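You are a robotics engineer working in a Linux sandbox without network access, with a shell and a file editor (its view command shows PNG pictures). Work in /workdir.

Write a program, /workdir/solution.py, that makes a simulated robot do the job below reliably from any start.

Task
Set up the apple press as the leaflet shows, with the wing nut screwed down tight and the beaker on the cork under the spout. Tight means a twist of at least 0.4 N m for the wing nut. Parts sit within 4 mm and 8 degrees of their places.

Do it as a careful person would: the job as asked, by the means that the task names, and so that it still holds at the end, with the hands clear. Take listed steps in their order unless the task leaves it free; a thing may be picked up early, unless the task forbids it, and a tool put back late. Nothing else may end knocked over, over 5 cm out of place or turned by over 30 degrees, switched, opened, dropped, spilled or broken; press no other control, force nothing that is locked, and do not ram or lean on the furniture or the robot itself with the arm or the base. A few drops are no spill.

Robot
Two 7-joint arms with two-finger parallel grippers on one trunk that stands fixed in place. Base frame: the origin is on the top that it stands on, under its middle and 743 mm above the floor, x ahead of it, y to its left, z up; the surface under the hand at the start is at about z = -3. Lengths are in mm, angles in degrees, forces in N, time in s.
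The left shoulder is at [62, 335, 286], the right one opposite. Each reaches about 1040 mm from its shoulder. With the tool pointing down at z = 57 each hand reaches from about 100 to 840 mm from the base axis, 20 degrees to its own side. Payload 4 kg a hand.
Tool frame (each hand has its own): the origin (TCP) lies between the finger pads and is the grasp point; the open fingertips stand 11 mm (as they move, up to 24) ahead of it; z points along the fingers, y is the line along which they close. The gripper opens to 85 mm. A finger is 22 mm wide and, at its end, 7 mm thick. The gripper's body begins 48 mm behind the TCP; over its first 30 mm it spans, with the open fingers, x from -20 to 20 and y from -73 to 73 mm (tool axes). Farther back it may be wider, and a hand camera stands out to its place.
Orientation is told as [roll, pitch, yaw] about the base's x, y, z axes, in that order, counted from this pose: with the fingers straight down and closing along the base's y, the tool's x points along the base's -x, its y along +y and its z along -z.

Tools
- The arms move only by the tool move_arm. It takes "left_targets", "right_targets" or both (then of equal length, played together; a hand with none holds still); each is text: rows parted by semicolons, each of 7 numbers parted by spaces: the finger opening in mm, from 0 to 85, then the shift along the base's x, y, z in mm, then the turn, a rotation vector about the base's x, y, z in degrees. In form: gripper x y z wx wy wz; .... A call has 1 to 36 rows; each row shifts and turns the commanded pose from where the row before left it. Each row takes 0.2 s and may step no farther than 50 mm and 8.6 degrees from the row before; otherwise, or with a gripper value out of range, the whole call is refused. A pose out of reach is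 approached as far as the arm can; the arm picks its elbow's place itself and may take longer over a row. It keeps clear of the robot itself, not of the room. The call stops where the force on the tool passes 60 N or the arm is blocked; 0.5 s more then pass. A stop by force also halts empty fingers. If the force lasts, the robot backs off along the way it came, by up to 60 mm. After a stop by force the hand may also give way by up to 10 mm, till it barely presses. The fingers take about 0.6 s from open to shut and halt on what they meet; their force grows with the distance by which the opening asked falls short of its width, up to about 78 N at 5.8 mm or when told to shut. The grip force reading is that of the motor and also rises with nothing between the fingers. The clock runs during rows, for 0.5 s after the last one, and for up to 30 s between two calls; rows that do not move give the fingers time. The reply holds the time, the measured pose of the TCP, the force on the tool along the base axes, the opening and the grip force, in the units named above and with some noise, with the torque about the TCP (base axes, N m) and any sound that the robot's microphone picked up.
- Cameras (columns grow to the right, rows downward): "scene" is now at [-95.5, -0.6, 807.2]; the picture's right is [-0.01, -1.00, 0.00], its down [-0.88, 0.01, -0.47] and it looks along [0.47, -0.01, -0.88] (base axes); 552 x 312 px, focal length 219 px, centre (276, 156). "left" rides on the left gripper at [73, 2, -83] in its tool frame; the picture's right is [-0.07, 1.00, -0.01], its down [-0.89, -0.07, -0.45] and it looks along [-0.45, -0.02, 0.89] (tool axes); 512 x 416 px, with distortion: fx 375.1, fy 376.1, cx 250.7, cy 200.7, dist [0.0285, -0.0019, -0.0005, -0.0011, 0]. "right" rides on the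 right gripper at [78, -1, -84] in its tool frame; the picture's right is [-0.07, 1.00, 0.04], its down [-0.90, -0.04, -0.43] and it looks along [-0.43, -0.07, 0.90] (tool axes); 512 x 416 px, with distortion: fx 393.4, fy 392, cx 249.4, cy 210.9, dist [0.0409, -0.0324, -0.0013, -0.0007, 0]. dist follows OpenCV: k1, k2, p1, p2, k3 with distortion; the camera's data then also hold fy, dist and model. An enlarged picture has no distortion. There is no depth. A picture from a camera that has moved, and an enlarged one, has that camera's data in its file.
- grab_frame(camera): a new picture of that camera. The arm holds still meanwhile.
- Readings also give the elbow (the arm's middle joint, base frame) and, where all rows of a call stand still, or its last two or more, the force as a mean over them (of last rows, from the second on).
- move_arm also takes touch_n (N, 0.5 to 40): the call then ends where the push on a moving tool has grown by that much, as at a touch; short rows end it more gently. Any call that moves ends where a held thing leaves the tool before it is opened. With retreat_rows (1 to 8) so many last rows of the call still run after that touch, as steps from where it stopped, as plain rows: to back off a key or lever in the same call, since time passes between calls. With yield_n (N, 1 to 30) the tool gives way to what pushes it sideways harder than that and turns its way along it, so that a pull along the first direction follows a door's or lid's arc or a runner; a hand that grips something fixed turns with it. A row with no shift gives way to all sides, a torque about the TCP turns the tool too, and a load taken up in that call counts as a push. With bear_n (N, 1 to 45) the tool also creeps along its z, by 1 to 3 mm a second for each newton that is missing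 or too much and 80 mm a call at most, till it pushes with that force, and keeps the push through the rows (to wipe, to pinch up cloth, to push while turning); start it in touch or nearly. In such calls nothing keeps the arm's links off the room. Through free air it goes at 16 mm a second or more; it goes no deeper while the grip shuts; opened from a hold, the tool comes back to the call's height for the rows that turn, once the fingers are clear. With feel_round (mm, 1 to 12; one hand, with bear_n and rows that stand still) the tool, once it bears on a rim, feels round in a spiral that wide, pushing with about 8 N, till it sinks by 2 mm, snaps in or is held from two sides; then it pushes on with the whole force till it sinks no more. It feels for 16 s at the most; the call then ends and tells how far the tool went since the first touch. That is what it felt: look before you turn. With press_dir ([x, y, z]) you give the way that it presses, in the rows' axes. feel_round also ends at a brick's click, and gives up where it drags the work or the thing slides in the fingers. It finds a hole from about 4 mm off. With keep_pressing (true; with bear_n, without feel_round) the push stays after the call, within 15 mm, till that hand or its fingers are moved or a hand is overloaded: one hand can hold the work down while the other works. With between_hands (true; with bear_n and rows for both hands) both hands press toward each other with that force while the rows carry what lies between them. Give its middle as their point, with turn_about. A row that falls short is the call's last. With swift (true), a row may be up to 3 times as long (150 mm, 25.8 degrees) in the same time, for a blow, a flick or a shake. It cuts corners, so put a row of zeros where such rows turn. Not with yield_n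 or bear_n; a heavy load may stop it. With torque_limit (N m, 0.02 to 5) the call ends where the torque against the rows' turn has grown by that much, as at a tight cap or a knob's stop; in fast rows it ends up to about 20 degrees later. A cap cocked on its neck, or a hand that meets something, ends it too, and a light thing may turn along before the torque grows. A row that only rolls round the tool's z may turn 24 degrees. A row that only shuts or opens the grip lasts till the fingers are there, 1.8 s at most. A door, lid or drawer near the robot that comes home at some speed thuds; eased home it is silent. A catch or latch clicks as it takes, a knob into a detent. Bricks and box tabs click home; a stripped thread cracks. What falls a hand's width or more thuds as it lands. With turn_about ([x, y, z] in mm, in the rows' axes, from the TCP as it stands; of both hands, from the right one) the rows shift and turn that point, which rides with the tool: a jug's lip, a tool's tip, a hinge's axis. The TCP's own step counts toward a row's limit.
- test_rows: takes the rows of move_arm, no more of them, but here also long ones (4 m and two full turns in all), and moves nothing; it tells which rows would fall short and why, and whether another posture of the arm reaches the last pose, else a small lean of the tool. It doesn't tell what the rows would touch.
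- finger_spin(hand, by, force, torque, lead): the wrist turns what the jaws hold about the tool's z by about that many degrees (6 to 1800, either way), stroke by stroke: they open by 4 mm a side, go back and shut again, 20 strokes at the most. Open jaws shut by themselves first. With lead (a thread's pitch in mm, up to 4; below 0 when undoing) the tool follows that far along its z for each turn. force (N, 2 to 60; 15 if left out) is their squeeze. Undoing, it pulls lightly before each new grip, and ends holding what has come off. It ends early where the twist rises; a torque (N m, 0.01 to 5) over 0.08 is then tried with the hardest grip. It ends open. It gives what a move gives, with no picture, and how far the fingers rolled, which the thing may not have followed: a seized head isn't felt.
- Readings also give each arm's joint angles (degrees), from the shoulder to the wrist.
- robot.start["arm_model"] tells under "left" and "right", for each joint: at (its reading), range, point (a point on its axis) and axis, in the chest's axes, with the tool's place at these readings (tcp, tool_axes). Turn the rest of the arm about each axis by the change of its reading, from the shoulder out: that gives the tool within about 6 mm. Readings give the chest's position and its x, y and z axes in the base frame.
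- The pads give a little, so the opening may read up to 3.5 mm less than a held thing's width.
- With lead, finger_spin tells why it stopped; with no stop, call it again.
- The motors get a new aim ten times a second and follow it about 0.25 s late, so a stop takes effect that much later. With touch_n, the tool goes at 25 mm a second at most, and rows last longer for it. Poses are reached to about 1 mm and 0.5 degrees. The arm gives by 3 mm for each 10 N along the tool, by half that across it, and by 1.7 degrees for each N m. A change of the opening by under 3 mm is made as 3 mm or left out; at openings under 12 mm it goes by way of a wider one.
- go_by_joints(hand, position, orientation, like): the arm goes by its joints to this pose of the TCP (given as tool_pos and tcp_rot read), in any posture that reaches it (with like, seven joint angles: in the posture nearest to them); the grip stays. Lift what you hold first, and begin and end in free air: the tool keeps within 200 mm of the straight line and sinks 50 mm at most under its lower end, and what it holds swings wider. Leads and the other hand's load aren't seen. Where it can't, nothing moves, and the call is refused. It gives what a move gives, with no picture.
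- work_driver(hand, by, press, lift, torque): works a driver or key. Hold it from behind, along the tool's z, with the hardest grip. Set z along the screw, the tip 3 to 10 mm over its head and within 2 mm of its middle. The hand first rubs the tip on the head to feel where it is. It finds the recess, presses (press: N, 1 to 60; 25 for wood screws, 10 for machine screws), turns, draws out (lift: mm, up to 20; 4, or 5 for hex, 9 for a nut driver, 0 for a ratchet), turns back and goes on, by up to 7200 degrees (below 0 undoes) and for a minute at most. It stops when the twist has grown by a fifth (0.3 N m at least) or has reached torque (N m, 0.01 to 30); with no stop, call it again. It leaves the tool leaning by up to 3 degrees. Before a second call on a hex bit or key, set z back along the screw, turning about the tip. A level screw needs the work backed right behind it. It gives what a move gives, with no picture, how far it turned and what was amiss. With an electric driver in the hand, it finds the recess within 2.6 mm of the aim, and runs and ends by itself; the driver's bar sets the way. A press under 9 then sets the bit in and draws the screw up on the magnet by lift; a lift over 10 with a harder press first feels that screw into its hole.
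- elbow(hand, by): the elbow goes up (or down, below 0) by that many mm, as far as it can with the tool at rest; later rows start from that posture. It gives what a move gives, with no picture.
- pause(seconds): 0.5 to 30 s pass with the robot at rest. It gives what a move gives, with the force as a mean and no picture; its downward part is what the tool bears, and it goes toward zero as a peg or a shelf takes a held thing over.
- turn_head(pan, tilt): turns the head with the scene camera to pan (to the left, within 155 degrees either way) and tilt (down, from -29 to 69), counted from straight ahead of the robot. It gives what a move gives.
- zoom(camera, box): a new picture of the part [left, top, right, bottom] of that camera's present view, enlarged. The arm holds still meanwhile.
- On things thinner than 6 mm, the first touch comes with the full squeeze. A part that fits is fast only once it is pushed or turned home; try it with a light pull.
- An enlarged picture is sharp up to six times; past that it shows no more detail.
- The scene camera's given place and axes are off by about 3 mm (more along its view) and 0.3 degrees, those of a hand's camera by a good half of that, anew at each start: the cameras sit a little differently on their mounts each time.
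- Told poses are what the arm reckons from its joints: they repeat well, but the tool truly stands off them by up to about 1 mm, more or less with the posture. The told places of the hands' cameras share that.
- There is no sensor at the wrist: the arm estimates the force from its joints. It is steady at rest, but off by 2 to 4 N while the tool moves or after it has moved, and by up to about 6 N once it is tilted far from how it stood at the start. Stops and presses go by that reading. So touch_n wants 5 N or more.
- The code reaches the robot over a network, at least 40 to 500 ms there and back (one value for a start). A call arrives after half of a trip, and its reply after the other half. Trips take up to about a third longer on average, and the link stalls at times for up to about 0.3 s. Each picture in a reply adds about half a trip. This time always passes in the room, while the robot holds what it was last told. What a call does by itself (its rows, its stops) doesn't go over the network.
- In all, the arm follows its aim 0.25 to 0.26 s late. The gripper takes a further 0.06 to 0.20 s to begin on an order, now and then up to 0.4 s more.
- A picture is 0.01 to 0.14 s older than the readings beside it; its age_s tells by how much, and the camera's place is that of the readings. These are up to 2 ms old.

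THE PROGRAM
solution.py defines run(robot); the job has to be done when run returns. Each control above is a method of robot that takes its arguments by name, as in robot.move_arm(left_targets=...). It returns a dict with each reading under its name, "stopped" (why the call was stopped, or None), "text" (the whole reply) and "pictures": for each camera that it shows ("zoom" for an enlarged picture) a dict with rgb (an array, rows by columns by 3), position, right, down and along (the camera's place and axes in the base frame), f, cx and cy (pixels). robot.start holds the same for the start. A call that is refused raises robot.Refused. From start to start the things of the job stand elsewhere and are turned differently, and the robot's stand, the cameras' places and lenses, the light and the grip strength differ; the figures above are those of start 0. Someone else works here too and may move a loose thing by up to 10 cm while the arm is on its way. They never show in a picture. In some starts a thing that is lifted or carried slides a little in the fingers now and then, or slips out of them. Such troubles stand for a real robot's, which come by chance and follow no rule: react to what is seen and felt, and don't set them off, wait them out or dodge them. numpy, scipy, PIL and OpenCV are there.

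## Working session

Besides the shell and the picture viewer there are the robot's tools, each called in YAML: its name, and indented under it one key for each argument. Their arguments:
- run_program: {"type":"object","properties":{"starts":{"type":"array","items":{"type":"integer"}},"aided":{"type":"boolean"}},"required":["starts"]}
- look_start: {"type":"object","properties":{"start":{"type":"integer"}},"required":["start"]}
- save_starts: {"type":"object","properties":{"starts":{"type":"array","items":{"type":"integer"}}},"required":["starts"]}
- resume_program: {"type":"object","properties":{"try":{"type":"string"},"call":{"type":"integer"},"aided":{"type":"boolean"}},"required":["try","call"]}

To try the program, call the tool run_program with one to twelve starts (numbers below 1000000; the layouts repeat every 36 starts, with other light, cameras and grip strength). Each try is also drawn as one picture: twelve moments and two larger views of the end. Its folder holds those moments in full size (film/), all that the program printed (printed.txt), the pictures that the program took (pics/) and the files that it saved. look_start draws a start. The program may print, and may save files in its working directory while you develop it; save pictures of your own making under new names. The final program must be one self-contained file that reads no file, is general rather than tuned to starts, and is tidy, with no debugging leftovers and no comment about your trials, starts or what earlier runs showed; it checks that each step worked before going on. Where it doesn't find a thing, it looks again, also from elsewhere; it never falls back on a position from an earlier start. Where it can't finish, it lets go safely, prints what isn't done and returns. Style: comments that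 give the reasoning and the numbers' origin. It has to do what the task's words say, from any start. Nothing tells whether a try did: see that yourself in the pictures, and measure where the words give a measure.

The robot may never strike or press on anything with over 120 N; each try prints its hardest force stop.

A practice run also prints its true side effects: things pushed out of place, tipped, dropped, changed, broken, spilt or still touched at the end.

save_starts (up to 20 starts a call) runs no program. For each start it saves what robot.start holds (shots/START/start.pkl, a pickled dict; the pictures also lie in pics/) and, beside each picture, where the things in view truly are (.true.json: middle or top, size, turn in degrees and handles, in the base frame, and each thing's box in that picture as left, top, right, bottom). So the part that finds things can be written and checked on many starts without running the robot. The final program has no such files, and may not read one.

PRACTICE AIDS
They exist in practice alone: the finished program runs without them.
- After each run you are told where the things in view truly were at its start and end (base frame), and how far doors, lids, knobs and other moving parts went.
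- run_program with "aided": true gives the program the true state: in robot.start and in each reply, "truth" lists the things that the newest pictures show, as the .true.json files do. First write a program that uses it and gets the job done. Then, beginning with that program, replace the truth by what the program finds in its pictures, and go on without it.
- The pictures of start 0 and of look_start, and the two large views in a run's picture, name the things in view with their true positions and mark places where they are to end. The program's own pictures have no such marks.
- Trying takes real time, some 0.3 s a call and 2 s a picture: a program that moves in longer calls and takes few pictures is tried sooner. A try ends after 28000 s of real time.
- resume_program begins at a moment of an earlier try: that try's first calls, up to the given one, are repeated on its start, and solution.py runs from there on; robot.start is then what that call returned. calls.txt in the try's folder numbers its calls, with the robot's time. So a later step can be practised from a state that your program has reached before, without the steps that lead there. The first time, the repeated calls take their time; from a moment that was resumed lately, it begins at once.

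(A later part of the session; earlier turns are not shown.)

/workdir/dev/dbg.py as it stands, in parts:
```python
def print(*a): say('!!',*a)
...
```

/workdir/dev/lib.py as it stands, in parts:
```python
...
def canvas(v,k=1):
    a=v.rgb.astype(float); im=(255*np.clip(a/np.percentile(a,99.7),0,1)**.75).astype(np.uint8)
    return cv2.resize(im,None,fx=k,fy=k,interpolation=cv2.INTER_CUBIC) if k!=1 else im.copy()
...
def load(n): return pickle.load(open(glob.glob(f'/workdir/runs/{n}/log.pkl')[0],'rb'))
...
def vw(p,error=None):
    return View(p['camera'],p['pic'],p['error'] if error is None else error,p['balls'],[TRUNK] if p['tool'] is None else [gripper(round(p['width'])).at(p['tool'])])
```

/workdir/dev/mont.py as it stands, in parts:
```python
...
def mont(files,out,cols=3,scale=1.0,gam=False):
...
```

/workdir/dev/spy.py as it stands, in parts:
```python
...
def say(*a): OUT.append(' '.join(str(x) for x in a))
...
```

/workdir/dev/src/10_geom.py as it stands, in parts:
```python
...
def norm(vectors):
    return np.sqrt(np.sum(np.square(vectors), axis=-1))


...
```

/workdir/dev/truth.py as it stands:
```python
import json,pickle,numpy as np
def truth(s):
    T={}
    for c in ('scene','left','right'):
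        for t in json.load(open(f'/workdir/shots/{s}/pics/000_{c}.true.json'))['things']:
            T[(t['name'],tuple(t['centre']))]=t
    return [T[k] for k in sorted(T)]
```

```bash
cd /workdir/dev; cat src/80_run.py; cat build.sh aid.py spy.py dbg.py sm.py
```

```text
# --------------------------------------------------------------------------------------
# The job.
# --------------------------------------------------------------------------------------

# The nut slips over the spindle's tip to NUT_START, where its thread (M12) takes hold.
NUT_START, NUT_HOME, PITCH = 232, 220, 1.75
# The twist, in N m, that is aimed at: twice what is asked, as its reading is off by up to 0.2.
TIGHT = 0.9

# The leaflet's steps: a part and its seats (x, y, z, yaw) in the press's frame. Each height
# is the sum of the parts below, less 4 mm for each layer of notches.
LEAFLET = [("drain board", [(0, 0, TRAY_FLOOR, 0)]),
           ("basket", [(0, 0, 90, 0)]),
           ("half-moon", [(0, 0, 144, 0), (0, 0, 144, 180)]),
           ("block", [(24, 0, 164, 90), (-24, 0, 164, 90)]),
           ("block", [(0, 24, 180, 0), (0, -24, 180, 0)]),
           ("pressure plate", [(0, 0, 200, 0)]),
           ("wing nut", [(0, 0, NUT_START, 0)]),
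           ("beaker", [(CORK_X, 0, CORK_TOP, 0)])]
PATIENCE = 12   # setbacks at one step


class Job(Hands):
    def seat(self, x, y, z, yaw):
        return self.press.pose @ shift(*np.multiply((x, y, z), self.press.scale)) @ turn(z=yaw)

    def fetch(self, kind, seats):
        """Picks up a part of this kind so that it can go to one of the seats; returns the arm."""
        plans = [self.pair] * (kind == "basket" and self.setbacks < PATIENCE / 2) + [self.choose]
        for plan, _ in itertools.product(plans, range(3)):
            if not any(part.kind == kind for part in self.loose):
                self.search([kind], 12)
            # A part that lies amiss on the press comes first, as it is in the others' way.
            parts = sorted((part for part in self.loose if part.kind == kind),
                           key=lambda part: norm((part.centre - self.press.centre)[:2]))
            for part in parts:
                lines = plan(part, seats)
                if lines:
                    return self.take(part, lines)
            # Out of a corner, a part is first brought to a free spot.
            for part in parts:
                lines, spot = self.relay(part, seats, plan)
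                if lines:
                    self.loose.append(self.put(self.take(part, lines), [spot], fitting=False))
                    break
        raise Trouble(f"no {kind} was found within reach")

    def fit_part(self, kind, seats):
        arm = self.fetch(kind, seats)
        wanted = self.put(arm, seats, fitting=True)
        part = self.inspect(arm, wanted)
        if not part:
            self.gone.append(wanted)
            raise Trouble(f"the {kind} is not to be seen in its place")
        if not in_place(part, wanted):
            self.loose.append(part)
            raise Trouble(f"the {kind} does not sit right")
        part.seat = wanted.pose
        self.fitted.append(part)
        del seats[np.argmin([norm(part.at(seat).centre - wanted.centre) for seat in seats])]

    def twist(self, arm, start):
        """Turns the gripped nut by half a turn, or till it is tight; tells whether it is."""
        def turned(angle):
            return stepped(start, -PITCH * angle / 360 * UP, -angle * UP)

        angle = 0
        while arm.move(turned(90 + angle / 2), turned(180), torque_limit=TIGHT / 2):
            # A stop lets the twist off, so it is taken up again in small steps and read at rest.
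            angle = wrap(yaw_of(turned(90)) - yaw_of(arm.aim)) + 90
            for _ in range(10):
                angle = min(angle + 3, 180)
                arm.move(turned(angle))
                if arm.read("wrist_torque")[2] > TIGHT:
                    return True
                if angle == 180:
                    return False
        return False

    def tighten(self, nut):
        """Screws the nut down in half turns; between them the fingers go back over the wings."""
        line = self.screwing(nut)
        if self.setbacks:
            self.approach(line)
            self.find_wings(line.arm, nut)
            line = self.screwing(nut)
        arm, grasp, home = line.arm, line.grasp, self.seat(0, 0, NUT_HOME, 0)[2, 3]
        self.approach(line)
        self.reach_for(nut, line)
        start = arm.aim
        # It takes 14 strokes, and more where the pads slip on the hub till they meet the wings.
        for _ in range(24):
            arm.grip(0)
            tight = self.twist(arm, start)
            sunk = np.clip(nut.pose[2, 3] - home, 0, PITCH / 2)
            nut.pose = stepped(nut.pose, -sunk * UP, step_between(start, arm.aim)[1])
            start = stepped(start, -sunk * UP)
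            arm.grip(grasp.wide)
            if tight:
                break
            # The wings end 19 mm above the fingertips.
            arm.move(*(stepped(start, 25 * UP, -angle * UP) for angle in (180, 90, 0)))
            if arm.move(start, pace=5, touch_n=TOUCH):
                raise Trouble("the fingers met a wing of the nut")
        arm.back_out()
        self.find_wings(arm, nut)
        if not tight or nut.pose[2, 3] > home + 4:
            raise Trouble("the wing nut has not come down tight")

    def recover(self):
        """After a setback: both hands back in free air, and empty."""
        for arm in self.arms:
            if arm.held and len(arm.team) > 1:   # the hand that still has the basket keeps it
                basket = arm.held.at(arm.pose @ arm.held.pose)
                (other, keeper), arm.team = sorted(arm.team, key=lambda each: each.width), [arm]
                keeper.held = basket.at(inverse(keeper.pose) @ basket.pose)
                self.let_go(other)
            arm.team = [arm]
        for arm in self.arms:
            if arm.held:
                arm.grip(0)
                if arm.width < 2:
                    self.gone.append(arm.held.at(arm.pose @ arm.held.pose))
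                    arm.held = None
            if not arm.held and not arm.opening:
                arm.grip(arm.grasp.wide)
            arm.back_out()
            if arm.held:
                self.loose.append(self.put(arm, self.free_spots(), fitting=False))

    def persist(self, step, *arguments):
        for self.setbacks in range(PATIENCE):
            try:
                self.recover()
                return step(*arguments)
            except Trouble as trouble:
                print(f"Trying again, as {trouble}.")
        raise Trouble("the step failed too often")

    def work(self):
        for arm in self.arms:
            self.calibrate(arm)
        self.persist(self.get_bearings)
        self.persist(self.search, KIT, 5)
        for kind, places in LEAFLET:
            seats = [self.seat(*place) for place in places]
            while seats:
                self.persist(self.fit_part, kind, seats)
            if kind == "wing nut":
                self.persist(self.tighten, self.fitted[-1])
        for arm in self.arms:
            with contextlib.suppress(Trouble):
                self.make_way(arm, self.press.balls)
#!/bin/bash
cd /workdir/dev; cat src/[0-9]*.py "$@" > ../solution.py; python3 -m py_compile ../solution.py; rm -rf ../__pycache__
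KIND={'drain board':'drain board','press basket':'basket','half-moon plate':'half-moon','notched block':'block','pressure plate':'pressure plate','enamel beaker':'beaker','wing nut':'wing nut'}
def from_truth(t,s,table=None):
    k=KIND[t['name']]; P=shift(t['centre'][0],t['centre'][1],t['foot_top_z'][0] if table is None else table)@turn(z=t['yaw'])
    if k=='half-moon': P=P@shift(0,-27*s,0)
    return Thing(k,P,s)
def scale_table(T):
    ref={'drain board':134,'press basket':124,'half-moon plate':106,'notched block':84,'pressure plate':78,'wing nut':84}
    a=[(t['size'][0],ref[t['name']]) for t in T if t['name'] in ref]
    return sum(x for x,y in a)/sum(y for x,y in a), float(np.mean([t['foot_top_z'][0] for t in T if t['name'] in KIND]))
def true_fixtures(T,press):
    F=[Thing('wall',press.pose,solids=SURROUNDINGS)]
    for t in T:
        if t['name']=='press leaflet':
            h=np.array(t['size'])/2; F.append(Thing('leaflet',shift(*t['centre'])@turn(z=yaw_of(press.pose)+wrap(t['yaw']-yaw_of(press.pose),90))@shift(0,-min(h[:2]),-h[2])@turn(x=-SHEET_LEAN),max(h)/211,[EASEL]))
    return F
def seat_list(press):
    s=press.scale; f=lambda x,y,z,a=0: press.pose@shift(x*s,y*s,z*s)@turn(z=a)
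    return [('drain board',[f(0,0,82)]),('basket',[f(0,0,90)]),('half-moon',[f(0,0,144),f(0,0,144,180)]),('block',[f(24,0,164,90),f(-24,0,164,90)]),('block',[f(0,24,180),f(0,-24,180)]),('pressure plate',[f(0,0,200)]),('wing nut',[f(0,0,242)]),('beaker',[f(118,0,13)])]

import pickle,time,traceback
np.set_printoptions(suppress=True,precision=1,linewidth=170)
LOG={'pics':[],'calls':[]}; OUT=[]
def say(*a): OUT.append(' '.join(str(x) for x in a))
def dump():
    pickle.dump(LOG,open('log.pkl','wb')); open('say.txt','w').write('\n'.join(OUT)+'\n')
def tk(t): return t and (t.kind,t.pose.copy(),t.scale)
class Spy:
    def __init__(s,r): s.r=r; s.start=r.start; s.Refused=r.Refused; s.truth=r.start.get('truth'); LOG['start']=r.start
    def __getattr__(s,n):
        def f(**k):
            try: o=getattr(s.r,n)(**k)
            except s.r.Refused as e: say('  REFUSED',n,e,np.array(k.get('like',0))); raise
            if o.get('pictures'): s.truth=o.get('truth'); s.pic=o['pictures']
            LOG['calls'].append((n,k,{a:b for a,b in o.items() if a!='pictures'}))
            if n in('move_arm','go_by_joints','finger_spin'):
                h=k.get('hand') or ('left' if 'left_targets' in k else 'right'); g=lambda x:np.array(o[h+'_'+x])
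                st=(o['stopped'] or '').replace("; the commanded pose now lies on the row's line, as far along as the tool got",'').replace('the force on the tool changed by as much as was asked','touch')
                say('  #%d t%.0f'%(len(LOG['calls']),o['time']),n[:2],h[0],g('tool_pos'),'F',g('ft_force'),'T',list(map(float,g('wrist_torque'))),'w',g('gripper_width'),g('grip_force'),st)
            return o
        return f
_look=Eyes.look
def look(self,arm=None,points=None):
    v=_look(self,arm,points)
    LOG['pics'].append(dict(tag=traceback.extract_stack()[-2].name,call=len(LOG['calls']),camera=v.camera,pic=self.robot.pic['zoom'],error=v.eye-self.robot.pic['zoom']['position'],balls=v.balls,tool=v.tool,width=arm and arm.width,held=arm and tk(arm.held),truth=self.robot.truth,press=tk(self.press),loose=[tk(t) for t in self.loose],fitted=[tk(t) for t in self.fitted]))
    say('  pic',len(LOG['pics'])-1,v.camera,LOG['pics'][-1]['tag']); return v
Eyes.look=look
def resumed(robot):
    st=robot.start=dict(robot.start); st['pictures']={c:robot.grab_frame(camera=c)['pictures'][c] for c in ('left','right','scene')}
    return robot
def rel(a,b): m,w=step_between(a,b); return np.r_[m,w]

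def print(*a): say('!!',*a)
def tru(J,p):
    c=[from_truth(t,TS[0]) for t in J.robot.truth or [] if KIND.get(t['name'])==p.kind]; T=[t for t in J.robot.truth or [] if KIND.get(t['name'])==p.kind]
    if not c: return ''
    k=int(np.argmin([norm(x.centre-p.centre) for x in c])); t=c[k]
    return 'err %s yaw %.0f tilt %s/%.0f'%(np.r_[(p.centre-t.centre)[:2],p.centre[2]-T[k]['centre'][2]],0 if p.kind in ROUND else wrap(yaw_of(p.pose)-yaw_of(t.pose),180),T[k].get('tilt'),tilt_of(p.pose))
TS=[1]; LAST=[None]
_fit=fit
def fit(*a,**k): LAST[0]=_fit(*a,**k); return LAST[0]
def lf(): return 'x %s sup %.2f sh %.2f'%LAST[0][:3]
def hook(name,after=None,before=None):
    f=getattr(Job,name)
    def g(J,*a,**k):
        if before: before(J,*a)
        r=f(J,*a,**k)
        if after: after(J,r,*a)
        return r
    setattr(Job,name,g)
def state(J): return dict(press=tk(J.press),leaflet=tk(J.leaflet),loose=[tk(t) for t in J.loose],fitted=[(tk(t),t.seat) for t in J.fitted],err=[a.camera_error for a in J.arms],head=J.head_error,held=[(tk(a.held),a.grasp and tuple(a.grasp),a.aim,a.opening) for a in J.arms])
def mark(J,*a): LOG.setdefault('state',{})[len(LOG['calls'])]=state(J); say('@',len(LOG['calls']),*a)
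hook('get_bearings',lambda J,r:say('>press',J.press.pose[:3,3],round(yaw_of(J.press.pose),1),round(J.press.scale,3),'true',TS,'head',J.head_error,'leaflet',J.leaflet and J.leaflet.pose[:2,3],'missing',J.missing()))
hook('search',lambda J,r,*a:say('>search',J.missing(),[(p.kind[:2],*p.centre[:2].astype(int).tolist()) for p in J.loose]))
hook('fit_part',None,lambda J,k,s:mark(J,'====',k))
hook('reach_for',None,lambda J,p,L:say('>take',p.kind,p.centre,L.arm.side,'g%.1f c%.1f'%(L.grasp.cost,L.cost),'w%.1f'%L.grasp.width,'lean %.0f'%(180-tilt_of(L.poses[2]))))
hook('locate',lambda J,r,a,p,*_:say('>locate',lf(),tru(J,p)))
hook('check_hold',lambda J,r,a,*_:say('>hold',lf(),tru(J,a.held.at(a.pose@a.held.pose))))
hook('line_up',lambda J,r,a,s:say('>lineup',(inverse(s)@r)[:2,3],lf()))
hook('lower',lambda J,r,a,s,*_:say('>short %.1f'%(a.pose[2,3]-(s@inverse(a.held.pose))[2,3])))
hook('inspect',lambda J,r,a,p:say('>inspect',lf(),r and tru(J,r),'| seat',tru(J,p)))
hook('tighten',lambda J,r,n:say('>tight z %.1f'%((n.pose[2,3]-J.table)/J.press.scale),tru(J,n)),lambda J,n:mark(J,'==== tighten'))
def run(robot):
    robot=Spy(robot)
    if robot.truth: TS[:]=[round(x,3) for x in scale_table(robot.truth)]
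    try: Job(robot).work(); say('>DONE')
    except Exception: say(traceback.format_exc())
    say('cpu',time.process_time()); dump()
# summary of runs: troubles, slides, end errors (aided)
import sys,glob,pickle,re,numpy as np
np.set_printoptions(suppress=True,precision=1,linewidth=170)
for d in sorted(glob.glob('/workdir/runs/%s_*'%sys.argv[1]),key=lambda d:int(d.split('start')[1])):
    try: T=open(d+'/say.txt').read().split('\n')
    except OSError: print(d,'no say'); continue
    L=pickle.load(open(d+'/log.pkl','rb')); out=[]; call=0; kind=''; first=0
    grip=max(max(c[2].get('left_grip_force',0),c[2].get('right_grip_force',0)) for c in L['calls'])
    for l in T:
        m=re.match(r'  #(\d+)',l)
        if m: call=m[1]
        if l.startswith('>take'): kind=l[6:9]; first=1
        if l.startswith('!!') or 'Error' in l or 'REFUSED' in l and 0: out.append('\n   %s %s'%(call,l.replace('!! Trying again, as ','').replace('; the commanded pose is now the measured one','')[:130]))
        if l.startswith('>hold'):
            x=np.array(re.search(r'x \[(.*?)\]',l)[1].split(),float)
            if np.linalg.norm(x[:3])>3 or np.linalg.norm(x[3:])>6: out.append('slide@%s %s %.0fmm/%.0fd%s'%(call,kind,np.linalg.norm(x[:3]),np.linalg.norm(x[3:]),'L'*first))
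            first=0
    end=[c[2]['time'] for c in L['calls'] if 'time' in c[2]][-1]
    print(d.split('_')[1],'DONE' if '>DONE' in T else 'FAILED','calls',len(L['calls']),'t %.0f'%end,'grip %.0f'%grip,[l[1:14] for l in T if l.startswith('>tight')],' '.join(out[:14]),'...%d'%len(out) if len(out)>14 else '')
```

```bash
cd /workdir/dev; python3 sm.py 029; cat lib.py; ls ../runs/029_start109; cat ../runs/029_start109/printed.txt | tail -30; cat mkstate.py ed.py
```

```text
start108 DONE calls 394 t 1053 grip 78 ['tight z 220.7'] slide@61 bas 2mm/12dL 
   61 the basket cannot be put there as it is held. 
start109 FAILED calls 914 t 1722 grip 48 ['tight z 224.0'] 
   62 the right arm was stopped: stopped in row 11 (right hand): the held thing left the tool. 
   159 the left arm was stopped: stopped in row 7 (left hand): the held thing left the tool. 
   244 the left arm did not get there: stopped (left hand): the held thing left the tool. 
   279 the block does not go down to its place. 
   321 the block does not go down to its place. 
   341 the right arm was stopped: stopped in row 10 (right hand): the held thing left the tool. 
   352 the block is not where it was. 
   518 the left arm was stopped: stopped in row 10 (left hand): the held thing left the tool. 
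   556 the beaker is not where it was. 
   587 the beaker is not where it was. 
   613 the beaker is not where it was. 
   651 the beaker is not where it was. 
   670 the beaker is not where it was. 
   691 the beaker is not where it was. ...19
start110 DONE calls 368 t 803 grip 54 ['tight z 220.7'] 
   174 the hand met something on its way to the block. 
start111 DONE calls 374 t 909 grip 56 ['tight z 219.1']  
start115 DONE calls 511 t 1094 grip 67 ['tight z 222.9'] 
   55 the hand met something on its way to the basket. 
   128 the half-moon does not sit right. 
   242 the left arm did not get there: stopped (left hand): the held thing left the tool. 
   278 the block does not go down to its place. 
   317 the left arm was stopped: stopped in row 9 (left hand): the held thing left the tool. 
start118 FAILED calls 294 t 606 grip 72 [] 
   17 the press could not be measured. slide@79 bas 2mm/15dL 
   230 the block does not go down to its place. 
   272 the block does not go down to its place. 
   275 the block cannot be put there as it is held. 
   277 the block cannot be put there as it is held. 
   279 the block cannot be put there as it is held. 
   281 the block cannot be put there as it is held. 
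   283 the block cannot be put there as it is held. 
   285 the block cannot be put there as it is held. 
   287 the block cannot be put there as it is held. 
   289 the block cannot be put there as it is held. 
   291 the block cannot be put there as it is held. 
   293 the block cannot be put there as it is held. 
start119 FAILED calls 174 t 416 grip 78 [] 
   17 the press could not be measured. 
   17 the press could not be measured. 
   66 the left arm was stopped: stopped in row 6 (left hand): the held thing left the tool. 
   158 the arms cannot pass each other. 
   173 TypeError: cannot unpack non-iterable numpy.float64 object 
start120 DONE calls 380 t 813 grip 60 ['tight z 220.8'] 
   128 the block is not where it was. 
start123 DONE calls 390 t 846 grip 47 ['tight z 221.5'] 
   142 the half-moon is not where it was. 
start139 FAILED calls 533 t 1019 grip 85 [] 
   260 the right arm did not get there: stopped (right hand): the held thing left the tool. 
   277 the fingers missed the block. 
   302 the fingers missed the block. 
   326 the fingers missed the block. 
   350 the fingers missed the block. 
   374 the right arm was stopped: stopped in row 6 (right hand): the held thing left the tool. 
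   415 the fingers missed the block. 
   459 the block does not go down to its place. 
   481 the fingers missed the block. 
   492 the block is not where it was. 
   520 the fingers missed the block. 
   533 the arms cannot pass each other. 
start142 DONE calls 369 t 839 grip 60 ['tight z 220.2'] slide@65 bas 1mm/11dL 
start143 DONE calls 404 t 860 grip 77 ['tight z 220.2'] 
   172 the left arm did not get there: stopped (left hand): the held thing left the tool. 
   229 the left arm was stopped: stopped in row 5 (left hand): the held thing left the tool. 
   245 the left arm was stopped: stopped in row 11 (left hand): the held thing left the tool. 
import glob,pickle,os,sys,time
for _f in sorted(glob.glob('/workdir/dev/src/[0-9]*.py')): exec(compile(open(_f).read(),_f,'exec'))
from mont import mont
from truth import truth
np.set_printoptions(suppress=True,precision=2,linewidth=170)
def canvas(v,k=1):
    a=v.rgb.astype(float); im=(255*np.clip(a/np.percentile(a,99.7),0,1)**.75).astype(np.uint8)
    return cv2.resize(im,None,fx=k,fy=k,interpolation=cv2.INTER_CUBIC) if k!=1 else im.copy()
def draw(im,v,t,col=(0,255,255),screens=()):
    k=im.shape[1]/v.size[0]; P=apply(t.frame,t.edges(v.eye)[:,:3]); P=P[v.sees(P,screens)]
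    for u in ((v.project(P)+.5)*k).astype(int): im[u[1]:u[1]+1+(k>1.2),u[0]:u[0]+1+(k>1.2)]=col
    return im
def shot(s): return pickle.load(open(f'/workdir/shots/{s}/start.pkl','rb'))
def allballs(st,r=None):
    r=r or st; B=[MAST]
    for h in ('left','right'):
        c=Chain(st,h); B+=[c.balls(r[h+'_joint angles'])[0],column(c.foot,c.points[0],50)]
    return np.vstack(B)
SHOTS=sorted(map(int,os.listdir('/workdir/shots')))
exec(open('/workdir/dev/aid.py').read())
def toolof(r,c):
    T=shift(*r[c+'_tool_pos']); T[:3,:3]=Rotation.from_euler('xyz',r[c+'_tcp_rot'],degrees=True).as_matrix(); return T@DOWN
def load(n): return pickle.load(open(glob.glob(f'/workdir/runs/{n}/log.pkl')[0],'rb'))
def mk(t): return t and Thing(*t)
def vw(p,error=None):
    return View(p['camera'],p['pic'],p['error'] if error is None else error,p['balls'],[TRUNK] if p['tool'] is None else [gripper(round(p['width'])).at(p['tool'])])
calls.txt
film
film.png
log.pkl
pics
printed.txt
say.txt
solution.py
# usage: mkstate.py RUN CALL -> st.py
import sys,pickle,base64,numpy as np
L=pickle.load(open(f'../runs/{sys.argv[1]}/log.pkl','rb')); S=L['state'][int(sys.argv[2])]
def plain(x):
    if isinstance(x,np.ndarray): return 'np.array(%r)'%x.tolist()
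    if isinstance(x,(list,tuple)): return '['+','.join(map(plain,x))+']'
    if isinstance(x,dict): return '{'+','.join('%r:%s'%(k,plain(v)) for k,v in x.items())+'}'
    return repr(float(x)) if isinstance(x,np.floating) else repr(x)
open('st.py','w').write('STATE='+plain(S)+'''
def restore(robot):
    robot=resumed(Spy(robot)); J=Job(robot); S=STATE; T=lambda t:t and Thing(*t)
    if robot.truth: TS[:]=[S['press'][2],0]
    J.press=T(S['press']); J.leaflet=S['leaflet'] and Thing(*S['leaflet'],[EASEL]); J.loose=[T(t) for t in S['loose']]; J.head_error=S['head']
    for t,s in S['fitted']: J.fitted.append(T(t)); J.fitted[-1].seat=s
    for a,e,(h,g,aim,o) in zip(J.arms,S['err'],S['held']): a.camera_error=e; a.held=T(h); a.grasp=g and Grasp(*g); a.aim=aim; a.opening=o
    return J
''')
def sub(f,a,b,n=1):
    p='/workdir/dev/src/'+f if '/' not in f else f
    s=open(p).read(); assert s.count(a)>=1,('missing',f,a); assert n==0 or s.count(a)==n,('count',s.count(a),a)
    open(p,'w').write(s.replace(a,b))
def cut(f,a,b,new):
    p='/workdir/dev/src/'+f if '/' not in f else f
    s=open(p).read(); assert s.count(a)==1,(s.count(a),a); i=s.index(a); j=s.index(b,i+1) if b else len(s)
    open(p,'w').write(s[:i]+new+s[j:])
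```

```bash
cd /workdir/dev; cat > drops.py <<'E'
import sys,glob,pickle,numpy as np
np.set_printoptions(suppress=True,precision=0,linewidth=170)
for d in sorted(glob.glob('/workdir/runs/%s_*'%sys.argv[1])):
    try: L=pickle.load(open(d+'/log.pkl','rb'))
    except Exception: continue
    C=L['calls']
    for i,(n,k,o) in enumerate(C):
        if 'left the tool' in (o.get('stopped') or ''):
            h='left' if '(left' in o['stopped'] else 'right'
            before={}
            for c in C[:i]:
                for t in c[2].get('truth') or []: before[(t['name'],t.get('id'),tuple(np.round(np.array(t['centre'])/3)))]=t
            print(d.split('/')[-1],i+1,n,np.array(o[h+'_tool_pos']),np.array(o[h+'_tcp_rot']),'thud' if 'thud' in o['text'] else '')
            seen=set()
            for j,c in enumerate(C[i:i+14]):
                for t in c[2].get('truth') or []:
                    key=(t['name'],t.get('id'),tuple(np.round(np.array(t['centre'])/3)))
                    if not any(b['name']==t['name'] and np.linalg.norm(np.subtract(b['centre'],t['centre']))<1.5 for b in before.values()) and key not in seen:
                        seen.add(key); print('     ',i+j+1,{a:b for a,b in t.items() if a not in('box','boxes','handles')})
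E
python3 drops.py 029
```

```text
029_start109 62 move_arm [218. 224. 154.] [  0.   0. -73.] 
      62 {'name': 'press basket', 'centre': [220.0, 227.0, 29.0], 'size': [115.0, 115.0, 65.0], 'yaw': 169.0, 'tilt': 0, 'foot_top_z': [-3.0, 62.0]}
029_start109 159 move_arm [  97. -104.   97.] [   0.    8. -137.] 
      159 {'name': 'notched block', 'centre': [100.0, -95.0, 6.0], 'size': [78.0, 19.0, 19.0], 'yaw': -161.0, 'tilt': 90, 'foot_top_z': [-3.0, 15.0]}
029_start109 244 go_by_joints [142. -77. 157.] [-0.  8. 26.] thud
      244 {'name': 'notched block', 'centre': [100.0, -80.0, 6.0], 'size': [78.0, 19.0, 19.0], 'yaw': 177.0, 'tilt': 90, 'foot_top_z': [-3.0, 15.0]}
029_start109 341 move_arm [422. 233. 133.] [  0.   8. 179.] 
      341 {'name': 'notched block', 'centre': [354.0, 166.0, 6.0], 'size': [78.0, 19.0, 19.0], 'yaw': -15.0, 'tilt': 180, 'foot_top_z': [-3.0, 15.0]}
      352 {'name': 'notched block', 'centre': [409.0, 109.0, 6.0], 'size': [78.0, 19.0, 19.0], 'yaw': -16.0, 'tilt': 180, 'foot_top_z': [-3.0, 15.0]}
029_start109 518 move_arm [ 207. -411.  149.] [   0.  -22. -113.] thud
      518 {'name': 'enamel beaker', 'centre': [166.0, -361.0, 25.0], 'size': [52.0, 52.0, 48.0], 'yaw': 37.0, 'tilt': 81, 'foot_top_z': [-14.0, 65.0]}
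      519 {'name': 'enamel beaker', 'centre': [158.0, -350.0, 22.0], 'size': [52.0, 52.0, 48.0], 'yaw': 43.0, 'tilt': 91, 'foot_top_z': [-15.0, 59.0]}
      520 {'name': 'enamel beaker', 'centre': [159.0, -349.0, 22.0], 'size': [52.0, 52.0, 48.0], 'yaw': 43.0, 'tilt': 91, 'foot_top_z': [-14.0, 58.0]}
029_start115 242 go_by_joints [302. -21. 154.] [   0.    8. -166.] 
029_start115 317 move_arm [ 298. -253.  121.] [ 0.  0. 76.] 
      317 {'name': 'pressure plate', 'centre': [299.0, -253.0, 4.0], 'size': [75.0, 75.0, 19.0], 'yaw': -102.0, 'tilt': 0, 'foot_top_z': [-5.0, 14.0]}
029_start119 66 move_arm [339. 257.  87.] [ -0. -38.  80.] 
029_start139 260 go_by_joints [ 660. -358.  197.] [   1.    8. -114.] thud
      260 {'name': 'notched block', 'centre': [652.0, -316.0, 5.0], 'size': [89.0, 21.0, 21.0], 'yaw': -140.0, 'tilt': 90, 'foot_top_z': [-5.0, 16.0]}
029_start139 374 move_arm [ 638. -343.   75.] [   0.   25. -141.] 
029_start143 172 go_by_joints [332. -19. 326.] [  0.   8. -13.] thud
      172 {'name': 'notched block', 'centre': [296.0, -23.0, 3.0], 'size': [89.0, 21.0, 21.0], 'yaw': -8.0, 'tilt': 0, 'foot_top_z': [-8.0, 13.0]}
      184 {'name': 'notched block', 'centre': [181.0, -132.0, 108.0], 'size': [89.0, 21.0, 21.0], 'yaw': -135.0, 'tilt': 0, 'foot_top_z': [98.0, 119.0]}
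029_start143 229 move_arm [579. 514.  75.] [-0. -0. 65.] 
029_start143 245 move_arm [578. 514. 146.] [  0.   0. 105.] thud
```

```bash
cd /workdir/dev; cat > seg.sh <<'E'
#!/bin/bash
# seg.sh RUN from to : say.txt between calls
awk -v a=$2 -v b=$3 '{ if (match($0,/^  #[0-9]+/)) c=substr($0,4,RLENGTH-3)+0; if (c>=a && c<=b) print }' ../runs/$1/say.txt | sed -e 's/ T \[[^]]*\]//' -e 's/  */ /g' | cut -c1-${4:-170}
E
chmod +x seg.sh; ./seg.sh 029_start139 258 302; cat mont.py
```

```text
 #258 t558 mo r [ 683.2 -323.5 132.8] F [-2.4 0.2 -0.6] w 21.3 85.2 
 pic 81 right check_hold
>hold x [ 1.5 -0.2 -0. -0. -0.9 -0. ] sup 0.95 sh 0.88 err [0.9 0.2 0.2] yaw 0 tilt 0/1
 #260 t559 go r [ 660.5 -358. 197.4] F [-1.6 -1.8 3.8] w 0.0 67.7 stopped (right hand): the held thing left the tool; the commanded pose is now the measured one
!! Trying again, as the right arm did not get there: stopped (right hand): the held thing left the tool; the commanded pose is now the measured one.
 #261 t560 mo r [ 661.2 -353.4 197.5] F [ 2.7 -0.4 1.5] w 0.0 68.0 
 #262 t562 mo r [ 661.2 -353.4 197.1] F [ 2.5 -0.5 1.1] w 43.1 0.0 
@ 262 ==== block
 pic 82 scene survey
 pic 83 scene survey
 pic 84 scene survey
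 pic 85 scene survey
 #267 t566 go r [665.5 -89.8 314.1] F [ 1.8 -0.4 1.5] w 43.1 0.1 
 pic 86 right search
>search [] [('wi', 902, -31), ('be', 779, -81), ('pr', 270, -150), ('bl', 652, -319)]
 #269 t570 go r [ 624.8 -344.9 117.4] F [0.9 0.5 3. ] w 43.1 0.1 
>take block [ 653. -319.2 6.8] right g0.0 c0.7 w21.1 lean 8
 #270 t571 mo r [ 625. -344.4 117.1] F [1. 0.3 3. ] w 43.1 0.1 
 pic 87 right locate
>locate x [ 0. 2.4 -0.1 -1.2] sup 0.75 sh 0.91 err [ 1. -0.8 1.7] yaw 0 tilt 90/0
 #272 t576 mo r [ 634.1 -333.2 33.2] F [0.6 0.7 2.1] w 43.1 0.1 
 pic 88 right locate
>locate x [-0. -0. -0.1 0.1] sup 0.78 sh 1.00 err [ 0.8 -0.7 1.4] yaw 1 tilt 90/0
 #274 t577 mo r [ 633.7 -333.3 27.7] F [0.9 0.4 3.2] w 43.1 0.1 
 #275 t579 mo r [ 633.8 -333.3 27.7] F [0.8 0.4 3. ] w 26.4 0.1 
 #276 t580 mo r [ 633.8 -333.3 27.6] F [0.8 0.4 2.9] w 17.3 84.6 
 #277 t582 mo r [ 633.7 -333.3 27.6] F [0.8 0.5 3.1] w 43.1 0.1 
!! Trying again, as the fingers missed the block.
 #278 t584 mo r [ 624.6 -345.1 117.9] F [ 0.9 -0.4 -1.4] w 43.5 0.1 
@ 278 ==== block
 pic 89 scene survey
 pic 90 scene survey
 pic 91 scene survey
 pic 92 scene survey
 #283 t589 go r [ 712.7 -335.5 313.4] F [0. 1.6 1.2] w 43.1 0.0 
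 pic 93 right search
 #285 t592 go r [665.7 -90.5 313.6] F [ 0.7 -4. 1.4] w 43.1 0.0 
 pic 94 right search
 pic 95 scene survey
 pic 96 scene survey
 pic 97 scene survey
 pic 98 scene survey
 #291 t598 go r [ 360.1 -680.3 249.5] F [ 0.8 -0.2 0.3] w 43.1 0.0 
 #292 t600 go l [533.1 265.3 305.3] F [ 1.1 -0.7 0. ] w 26.8 0.0 
 pic 99 left search
>search [] [('wi', 902, -31), ('be', 779, -81), ('pr', 270, -150), ('bl', 655, -317)]
 #294 t606 go r [ 626.2 -341.3 118.2] F [ 0. -1.3 2.3] w 43.1 0.0 
>take block [ 655.1 -317.1 6.8] right g0.0 c2.2 w21.1 lean 8
 #295 t607 mo r [ 626.2 -341.3 117.9] F [ 0. -1.4 2. ] w 43.1 0.0 
 pic 100 right locate
>locate x [ 0.8 -1.2 -0.1 -0.3] sup 0.74 sh 0.91 err [ 0.9 -0.3 1.7] yaw -0 tilt 90/0
 #297 t611 mo r [ 635.6 -335.5 33.4] F [-0.3 0.1 1.9] w 43.1 0.0 
 pic 101 right locate
>locate x [ 0.2 -0.4 -0.1 -0.3] sup 0.74 sh 1.00 err [1. 0. 1.5] yaw -0 tilt 90/0
 #299 t613 mo r [ 635.8 -335. 27.2] F [ 0. -0.3 3.5] w 43.5 0.1 
 #300 t614 mo r [ 635.9 -334.4 28. ] F [ 0.1 -0.5 2.9] w 26.4 0.2 
 #301 t615 mo r [ 635.9 -334.4 28. ] F [-0.1 -0.5 3.3] w 16.7 84.8 
 #302 t617 mo r [ 635.9 -334.4 27.9] F [-0.1 -0.5 2.8] w 43.5 0.2 
!! Trying again, as the fingers missed the block.
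import sys,numpy as np
from PIL import Image,ImageDraw
def mont(files,out,cols=3,scale=1.0,gam=False):
    ims=[]
    for f in files:
        im=Image.open(f).convert('RGB') if isinstance(f,str) else Image.fromarray(f)
        if gam:
            a=np.array(im).astype(float); a=a/np.percentile(a,99.5); im=Image.fromarray((np.clip(a,0,1)**0.7*255).astype(np.uint8))
        if scale!=1: im=im.resize((int(im.width*scale),int(im.height*scale)),Image.LANCZOS)
        if isinstance(f,str): ImageDraw.Draw(im).text((2,2),f[-28:],fill=(0,255,255))
        ims.append(im)
    w=max(i.width for i in ims);h=max(i.height for i in ims)
    rows=-(-len(ims)//cols)
    M=Image.new('RGB',(w*min(cols,len(ims)),h*rows))
    for k,i in enumerate(ims): M.paste(i,((k%cols)*w,(k//cols)*h))
    M.save(out)
if __name__=='__main__':
    a=sys.argv[1:]
    g='-g' in a
    if g: a.remove('-g')
    mont(a[3:],a[0],int(a[1]),float(a[2]),g)
```

```bash
cd /workdir/dev; export OMP_NUM_THREADS=1 OPENBLAS_NUM_THREADS=1; ./seg.sh 029_start109 341 372 | grep -v '^ #'; ./seg.sh 029_start109 518 556 | grep -v '^ #' | grep -v survey; cat > v1.py <<'E'
from lib import *
def show(items,out='v.png',cols=3,h=300):
    ims=[]; C={}
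    for r,k in items:
        if r not in C: C[r]=load(r)
        im=canvas(vw(C[r]['pics'][k])); f=min(h/im.shape[0],h*1.3/im.shape[1]); ims.append(cv2.resize(im,None,fx=f,fy=f,interpolation=cv2.INTER_AREA))
    mont(ims,out,cols)
if __name__=='__main__':
    it=[]
    for a in sys.argv[1:]:
        if '_' in a: r=a
        else: it.append((r,int(a)))
    show(it)
E
```

```text
!! Trying again, as the right arm was stopped: stopped in row 10 (right hand): the held thing left the tool; the commanded pose is now the measured one.
@ 344 ==== block
 pic 101 scene survey
 pic 102 scene survey
 pic 103 scene survey
 pic 104 scene survey
>search [] [('pr', 543, 403), ('wi', 185, -291), ('be', 204, -420), ('bl', 354, 166)]
>take block [354.3 166.9 6.9] right g1.5 c3.8 w18.4 lean 25
 pic 105 right locate
>locate x [-0.9 0. -0.3 -0.4] sup 0.90 sh 1.00 err [-0.6 0.9 0.5] yaw -0 tilt 180/0
 pic 106 right locate
!! Trying again, as the block is not where it was.
@ 354 ==== block
 pic 107 scene survey
 pic 108 scene survey
 pic 109 scene survey
 pic 110 scene survey
>search [] [('pr', 543, 403), ('wi', 185, -291), ('be', 204, -420), ('bl', 410, 109)]
>take block [410.2 109.4 6.9] left g0.5 c3.3 w18.4 lean 8
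 pic 111 left locate
>locate x [-0.9 -0.4 -0.2 -0.6] sup 0.95 sh 1.00 err [0.4 0.1 0.7] yaw -0 tilt 180/0
 pic 112 left locate
>locate x [ 0. 0.1 -0.1 -0.1] sup 0.93 sh 1.00 err [0.1 0.1 0.4] yaw -0 tilt 180/0
 pic 113 left check_hold
>hold x [-1. -0. 1. -0. -0.5 0.2] sup 0.90 sh 0.80 err [-0.8 0.4 -0.2] yaw 0 tilt 180/1
 pic 114 left check_hold
>hold x [-0.3 -0. 0.5 -0. -0.2 0. ] sup 0.92 sh 0.79 err [-0.3 1.4 -1.4] yaw -0 tilt 180/0
!! Trying again, as the left arm was stopped: stopped in row 10 (left hand): the held thing left the tool; the commanded pose is now the measured one.
@ 521 ==== beaker
 pic 141 right search
 pic 142 left search
 pic 147 right search
 pic 148 left search
 pic 149 left search
 pic 154 right search
>search [] [('be', 159, -351)]
>take beaker [ 159.3 -351.3 21.4] left g0.6 c2.5 w51.7 lean 35
 pic 155 left locate
!! Trying again, as the beaker is not where it was.
```

```bash
cd /workdir/dev; export OMP_NUM_THREADS=1 OPENBLAS_NUM_THREADS=1; python3 v1.py 029_start139 87 88 029_start109 105 111 112 155
```

```text
(no output)
```

View /workdir/dev/v.png

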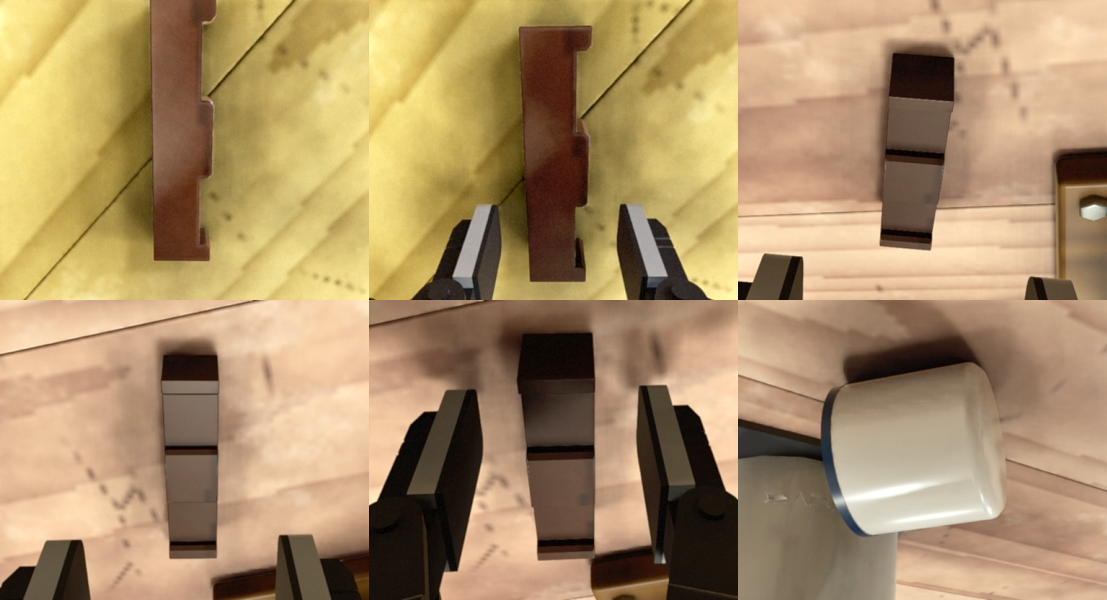

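```bash
cd /workdir/dev; ./seg.sh 029_start118 5 30 | grep -v survey; ./seg.sh 029_start118 150 275 | grep -v '^ pic' | grep -v '^ #' | cut -c1-120; ./seg.sh 029_start118 210 222
```

```text
 #5 t6 mo r [369. 72.5 350.2] F [0.1 0.1 0. ] w 30.4 0.1 
 pic 2 right calibrate
 #7 t8 mo r [369. 72.5 350.1] F [0. 0. 0.1] w 84.8 0.0 
 pic 3 right calibrate
 pic 4 scene get_bearings
 pic 5 scene get_bearings
 #15 t15 go l [216.9 735.3 409.6] F [0.9 0.2 0.3] w 85.2 0.0 
 #16 t19 go l [-209. 812.4 358.4] F [2.2 0.6 1.6] w 85.2 0.1 
 #17 t21 go r [190.2 274.7 328.2] F [ 1. -1.9 0.6] w 84.8 0.1 
 pic 10 right measure_press
!! Trying again, as the press could not be measured.
 pic 11 scene get_bearings
 pic 12 scene get_bearings
 #25 t28 go r [484.3 -82.1 421.5] F [1. 1.1 0.1] w 84.8 0.1 
 #26 t31 go r [ 384.5 -458.8 487.9] F [ 0.4 -1.3 -0.6] w 84.8 0.0 
 #27 t34 go l [146.8 712.3 373.1] F [0.2 0.1 0.8] w 85.2 0.1 
 #28 t36 go l [244.8 409.7 333.3] F [0.1 1.3 0.6] w 85.2 0.0 
 pic 17 left measure_press
 #30 t42 go l [267.9 290.1 333. ] F [-0.2 1.5 0.2] w 85.2 0.0 
 pic 18 left measure_press
>hold x [ 0.1 0. 1. -0. -0.8 0.2] sup 0.88 sh 0.73 err [-0.3 -1.5 -0.9] yaw -0 tilt 0/1
>hold x [0. 0. 0.3 0. 0.3 0.2] sup 0.85 sh 0.60 err [-0.4 -2.1 -1.3] yaw -0 tilt 1/0
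>lineup [1.1 1.4] x [-0.7 0.9 0.1 0. ] sup 0.71 sh 0.71
>short -1.5
>inspect x [-0.8 1.2 -0.5 -0.6 -0.1 0.1] sup 0.94 sh 0.73 err [-0.1 -1.7 -0.3] yaw -1 tilt 0/1 | seat err [ 0.6 -2.9 0.1
@ 158 ==== block
>take block [281.1 148.7 3. ] left g0.0 c1.4 w19.9 lean 8
>locate x [-0.7 1.4 -0.1 -1.9] sup 0.95 sh 1.00 err [-1.6 0.1 -0.1] yaw -1 tilt 0/0
>locate x [-0.2 -0. -0.1 0. ] sup 0.94 sh 1.00 err [-1.3 0.1 -0.3] yaw -1 tilt 0/0
>hold x [ 0.1 0.2 0.5 0. -1.2 -0.1] sup 0.91 sh 0.88 err [-1. 0.1 -1. ] yaw 0 tilt 0/1
>hold x [-0.1 0. 0.1 0. 0.3 -0.1] sup 0.90 sh 0.87 err [-0.9 0.3 -0.4] yaw -0 tilt 1/0
>hold x [-0.1 0. 0.3 0. -0.4 -0.1] sup 0.86 sh 0.79 err [-1.3 0.2 -1.4] yaw 0 tilt 1/0
>lineup [-1.5 0. ] x [-1.1 1.5 0.1 0.2] sup 0.89 sh 0.68
>short -0.5
>inspect x [-1.1 -0.2 -0.3 0. -0.3 -0.3] sup 0.87 sh 1.00 err [-1. -0.1 0. ] yaw -0 tilt 0/0 | seat err [0.1 0.1 0.3] ya
@ 178 ==== block
>take block [111.7 179.5 3. ] left g1.5 c2.5 w19.9 lean 25
>locate x [-0.6 2.2 -0.2 -0.5] sup 0.96 sh 1.00 err [ 0.1 0.7 -0.2] yaw 0 tilt 0/0
>locate x [-0. 0.2 -0.1 -0. ] sup 0.95 sh 1.00 err [ 0.2 0.9 -0.4] yaw 0 tilt 0/0
>hold x [-1. -0. 0.4 -0. -0. -0. ] sup 0.89 sh 1.00 err [-0.8 1.6 0.2] yaw 0 tilt 0/0
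>hold x [-0.4 -0.1 0.8 -0. -0.3 -0. ] sup 0.92 sh 0.91 err [-2.4 -0.5 0.1] yaw -0 tilt 0/0
>hold x [-0.2 -0. 0.3 0. -0.3 0.1] sup 0.90 sh 0.78 err [-2.7 -0.1 -0.9] yaw -0 tilt 1/0
>lineup [-1.3 0. ] x [-0.3 0.1 0.1 -0.1] sup 0.62 sh 0.07
>short -0.6
>inspect x [ 1. -0.2 0. 0.1 -0. 0. ] sup 0.91 sh 1.00 err [-0.2 -0.4 0.4] yaw -0 tilt 0/0 | seat err [-1.2 -0.2 0.3] yaw
@ 198 ==== block
>take block [268.9 47.6 3. ] right g0.0 c1.1 w19.9 lean 8
>locate x [-0.6 -0.5 -0.4 0.1] sup 0.94 sh 1.00 err [-0.8 0.1 -0.4] yaw 0 tilt 0/0
>locate x [-0.3 -0.2 -0.4 -0.1] sup 0.91 sh 1.00 err [-0.6 0.2 -1.1] yaw 0 tilt 0/0
>hold x [ 0.9 -0.1 -0.3 0. -0.4 -0.2] sup 0.92 sh 0.96 err [-1.3 -0.2 -0.7] yaw -0 tilt 0/1
>hold x [ 0.1 -0. 0.2 0. -0.7 -0.2] sup 0.93 sh 0.91 err [-0.8 0.1 -1.5] yaw 0 tilt 1/1
>hold x [-0.5 -0.1 0.1 -0. 0.1 0. ] sup 0.95 sh 0.75 err [-0.1 -0.9 -1.5] yaw -0 tilt 1/0
>lineup [0.3 0. ] x [ 0.1 0.2 -0.1 -0.2] sup 0.95 sh 0.63
>hold x [-0.1 0.1 0.5 0. -0.6 0. ] sup 0.93 sh 0.96 err [ 0.1 -0.7 -1.7] yaw -0 tilt 1/0
>hold x [ 0. 0. 0. 0. -0. -0.1] sup 0.92 sh 0.99 err [-0.1 -0.4 -1.9] yaw -0 tilt 1/0
>hold x [ 0. 0. -0. 0. 0. -0.1] sup 0.92 sh 0.99 err [ 0.5 -0.5 -1.5] yaw -0 tilt 1/0
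>hold x [ 0. 0. -0.2 -0. 0.4 -0. ] sup 0.91 sh 1.00 err [-0.2 -0.2 -1.5] yaw -0 tilt 1/0
>hold x [-0.1 -0. 0.1 -0. -0.3 0.1] sup 0.90 sh 1.00 err [-0.5 -0.4 -1.9] yaw -0 tilt 2/0
!! Trying again, as the block does not go down to its place.
>hold x [ 0.1 0. 0. -0. -0.8 0.1] sup 0.92 sh 1.00 err [-0.3 -0.8 -2.4] yaw -0 tilt 2/1
>hold x [ 0.4 0.2 -0.4 0. 1.2 0. ] sup 0.92 sh 0.88 err [-0. -0.5 -1.1] yaw -0 tilt 2/1
>short -0.9
@ 242 ==== block
>take block [378.4 -7.4 3. ] right g0.0 c2.0 w19.9 lean 8
>locate x [-0. -2. -0.2 -0.5] sup 0.92 sh 1.00 err [-0.6 -0.5 -0.2] yaw -0 tilt 0/0
>locate x [-0.2 -0. -0.1 -0.1] sup 0.90 sh 1.00 err [-0.4 -0.5 -0.4] yaw -0 tilt 0/0
>hold x [-0.2 0.2 0.4 0. -0.7 -0.1] sup 0.95 sh 0.87 err [ 0.1 -0.3 -0.2] yaw 0 tilt 0/1
>hold x [-0.4 -0.2 0.5 0. -0.6 -0.2] sup 0.91 sh 1.00 err [-0.8 -1. -1.3] yaw 0 tilt 1/0
>hold x [-0.1 -0. 1.6 -0. -0.6 -0. ] sup 0.95 sh 0.87 err [-0.8 -1.4 -3.4] yaw 0 tilt 1/0
>lineup [0.3 0. ] x [-0.1 0.3 0. -0.4] sup 0.96 sh 0.63
>hold x [ 0.1 -0.1 -1.5 -0. 0.2 0.1] sup 0.94 sh 0.88 err [-0.7 -0.1 -1.6] yaw 0 tilt 2/0
>hold x [ 0.1 -0. -0.1 -0. 0.1 0.1] sup 0.95 sh 0.88 err [-0.3 -0.9 -1.4] yaw -0 tilt 2/0
>hold x [-0. -0.1 -0.1 -0. -0.1 0.1] sup 0.96 sh 0.88 err [-0.8 -1.4 -0.9] yaw -0 tilt 2/0
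>hold x [-0. -0. -0.1 -0. 0.4 0.1] sup 0.96 sh 0.88 err [-1.2 -0.7 -0.8] yaw -0 tilt 2/0
>hold x [ 0. -0. -0.1 -0. 0.1 -0. ] sup 0.96 sh 0.87 err [-0.6 -1.2 -1.7] yaw -0 tilt 1/0
!! Trying again, as the block does not go down to its place.
>hold x [-0.1 0. 0.5 -0. -1.2 0. ] sup 0.95 sh 0.88 err [ 0. -0.6 -2.2] yaw -0 tilt 1/1
!! Trying again, as the block cannot be put there as it is held.
 #210 t484 go l [246.3 797.8 267.1] F [ 0.1 1.4 -0.2] w 25.7 0.0 
 #211 t487 go r [314.6 47.3 359.1] F [ 1.7 -1. -0.4] w 20.1 72.5 
 #212 t491 go r [201.4 324.5 323.3] F [ 1. -1.5 -0.7] w 20.1 71.8 
 pic 69 right check_hold
>hold x [ 0.1 -0. 0.2 0. -0.7 -0.2] sup 0.93 sh 0.91 err [-0.8 0.1 -1.5] yaw 0 tilt 1/1
 #214 t492 mo r [201.6 324.3 323.3] F [ 1.1 -1.7 -0.8] w 20.1 71.6 
 #215 t497 mo r [201.9 324.7 230.1] F [ 2.2 -0.4 1.6] w 20.1 72.0 
 pic 70 right line_up
>hold x [-0.5 -0.1 0.1 -0. 0.1 0. ] sup 0.95 sh 0.75 err [-0.1 -0.9 -1.5] yaw -0 tilt 1/0
>lineup [0.3 0. ] x [ 0.1 0.2 -0.1 -0.2] sup 0.95 sh 0.63
 #217 t499 mo r [201.9 324.8 230.4] F [ 2.3 -0.4 1.6] w 20.1 71.6 
 #218 t500 mo r [201.9 325. 234.6] F [2.4 0.1 0. ] w 20.1 71.6 
 pic 71 right check_hold
>hold x [-0.1 0.1 0.5 0. -0.6 0. ] sup 0.93 sh 0.96 err [ 0.1 -0.7 -1.7] yaw -0 tilt 1/0
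 #220 t502 mo r [201.9 323. 230. ] F [ 2.3 0.6 -0.2] w 20.1 71.9 
 #221 t502 mo r [201.7 323.2 235.4] F [ 2. -0.5 -0.5] w 20.1 71.5 
 pic 72 right check_hold
>hold x [ 0. 0. 0. 0. -0. -0.1] sup 0.92 sh 0.99 err [-0.1 -0.4 -1.9] yaw -0 tilt 1/0
```

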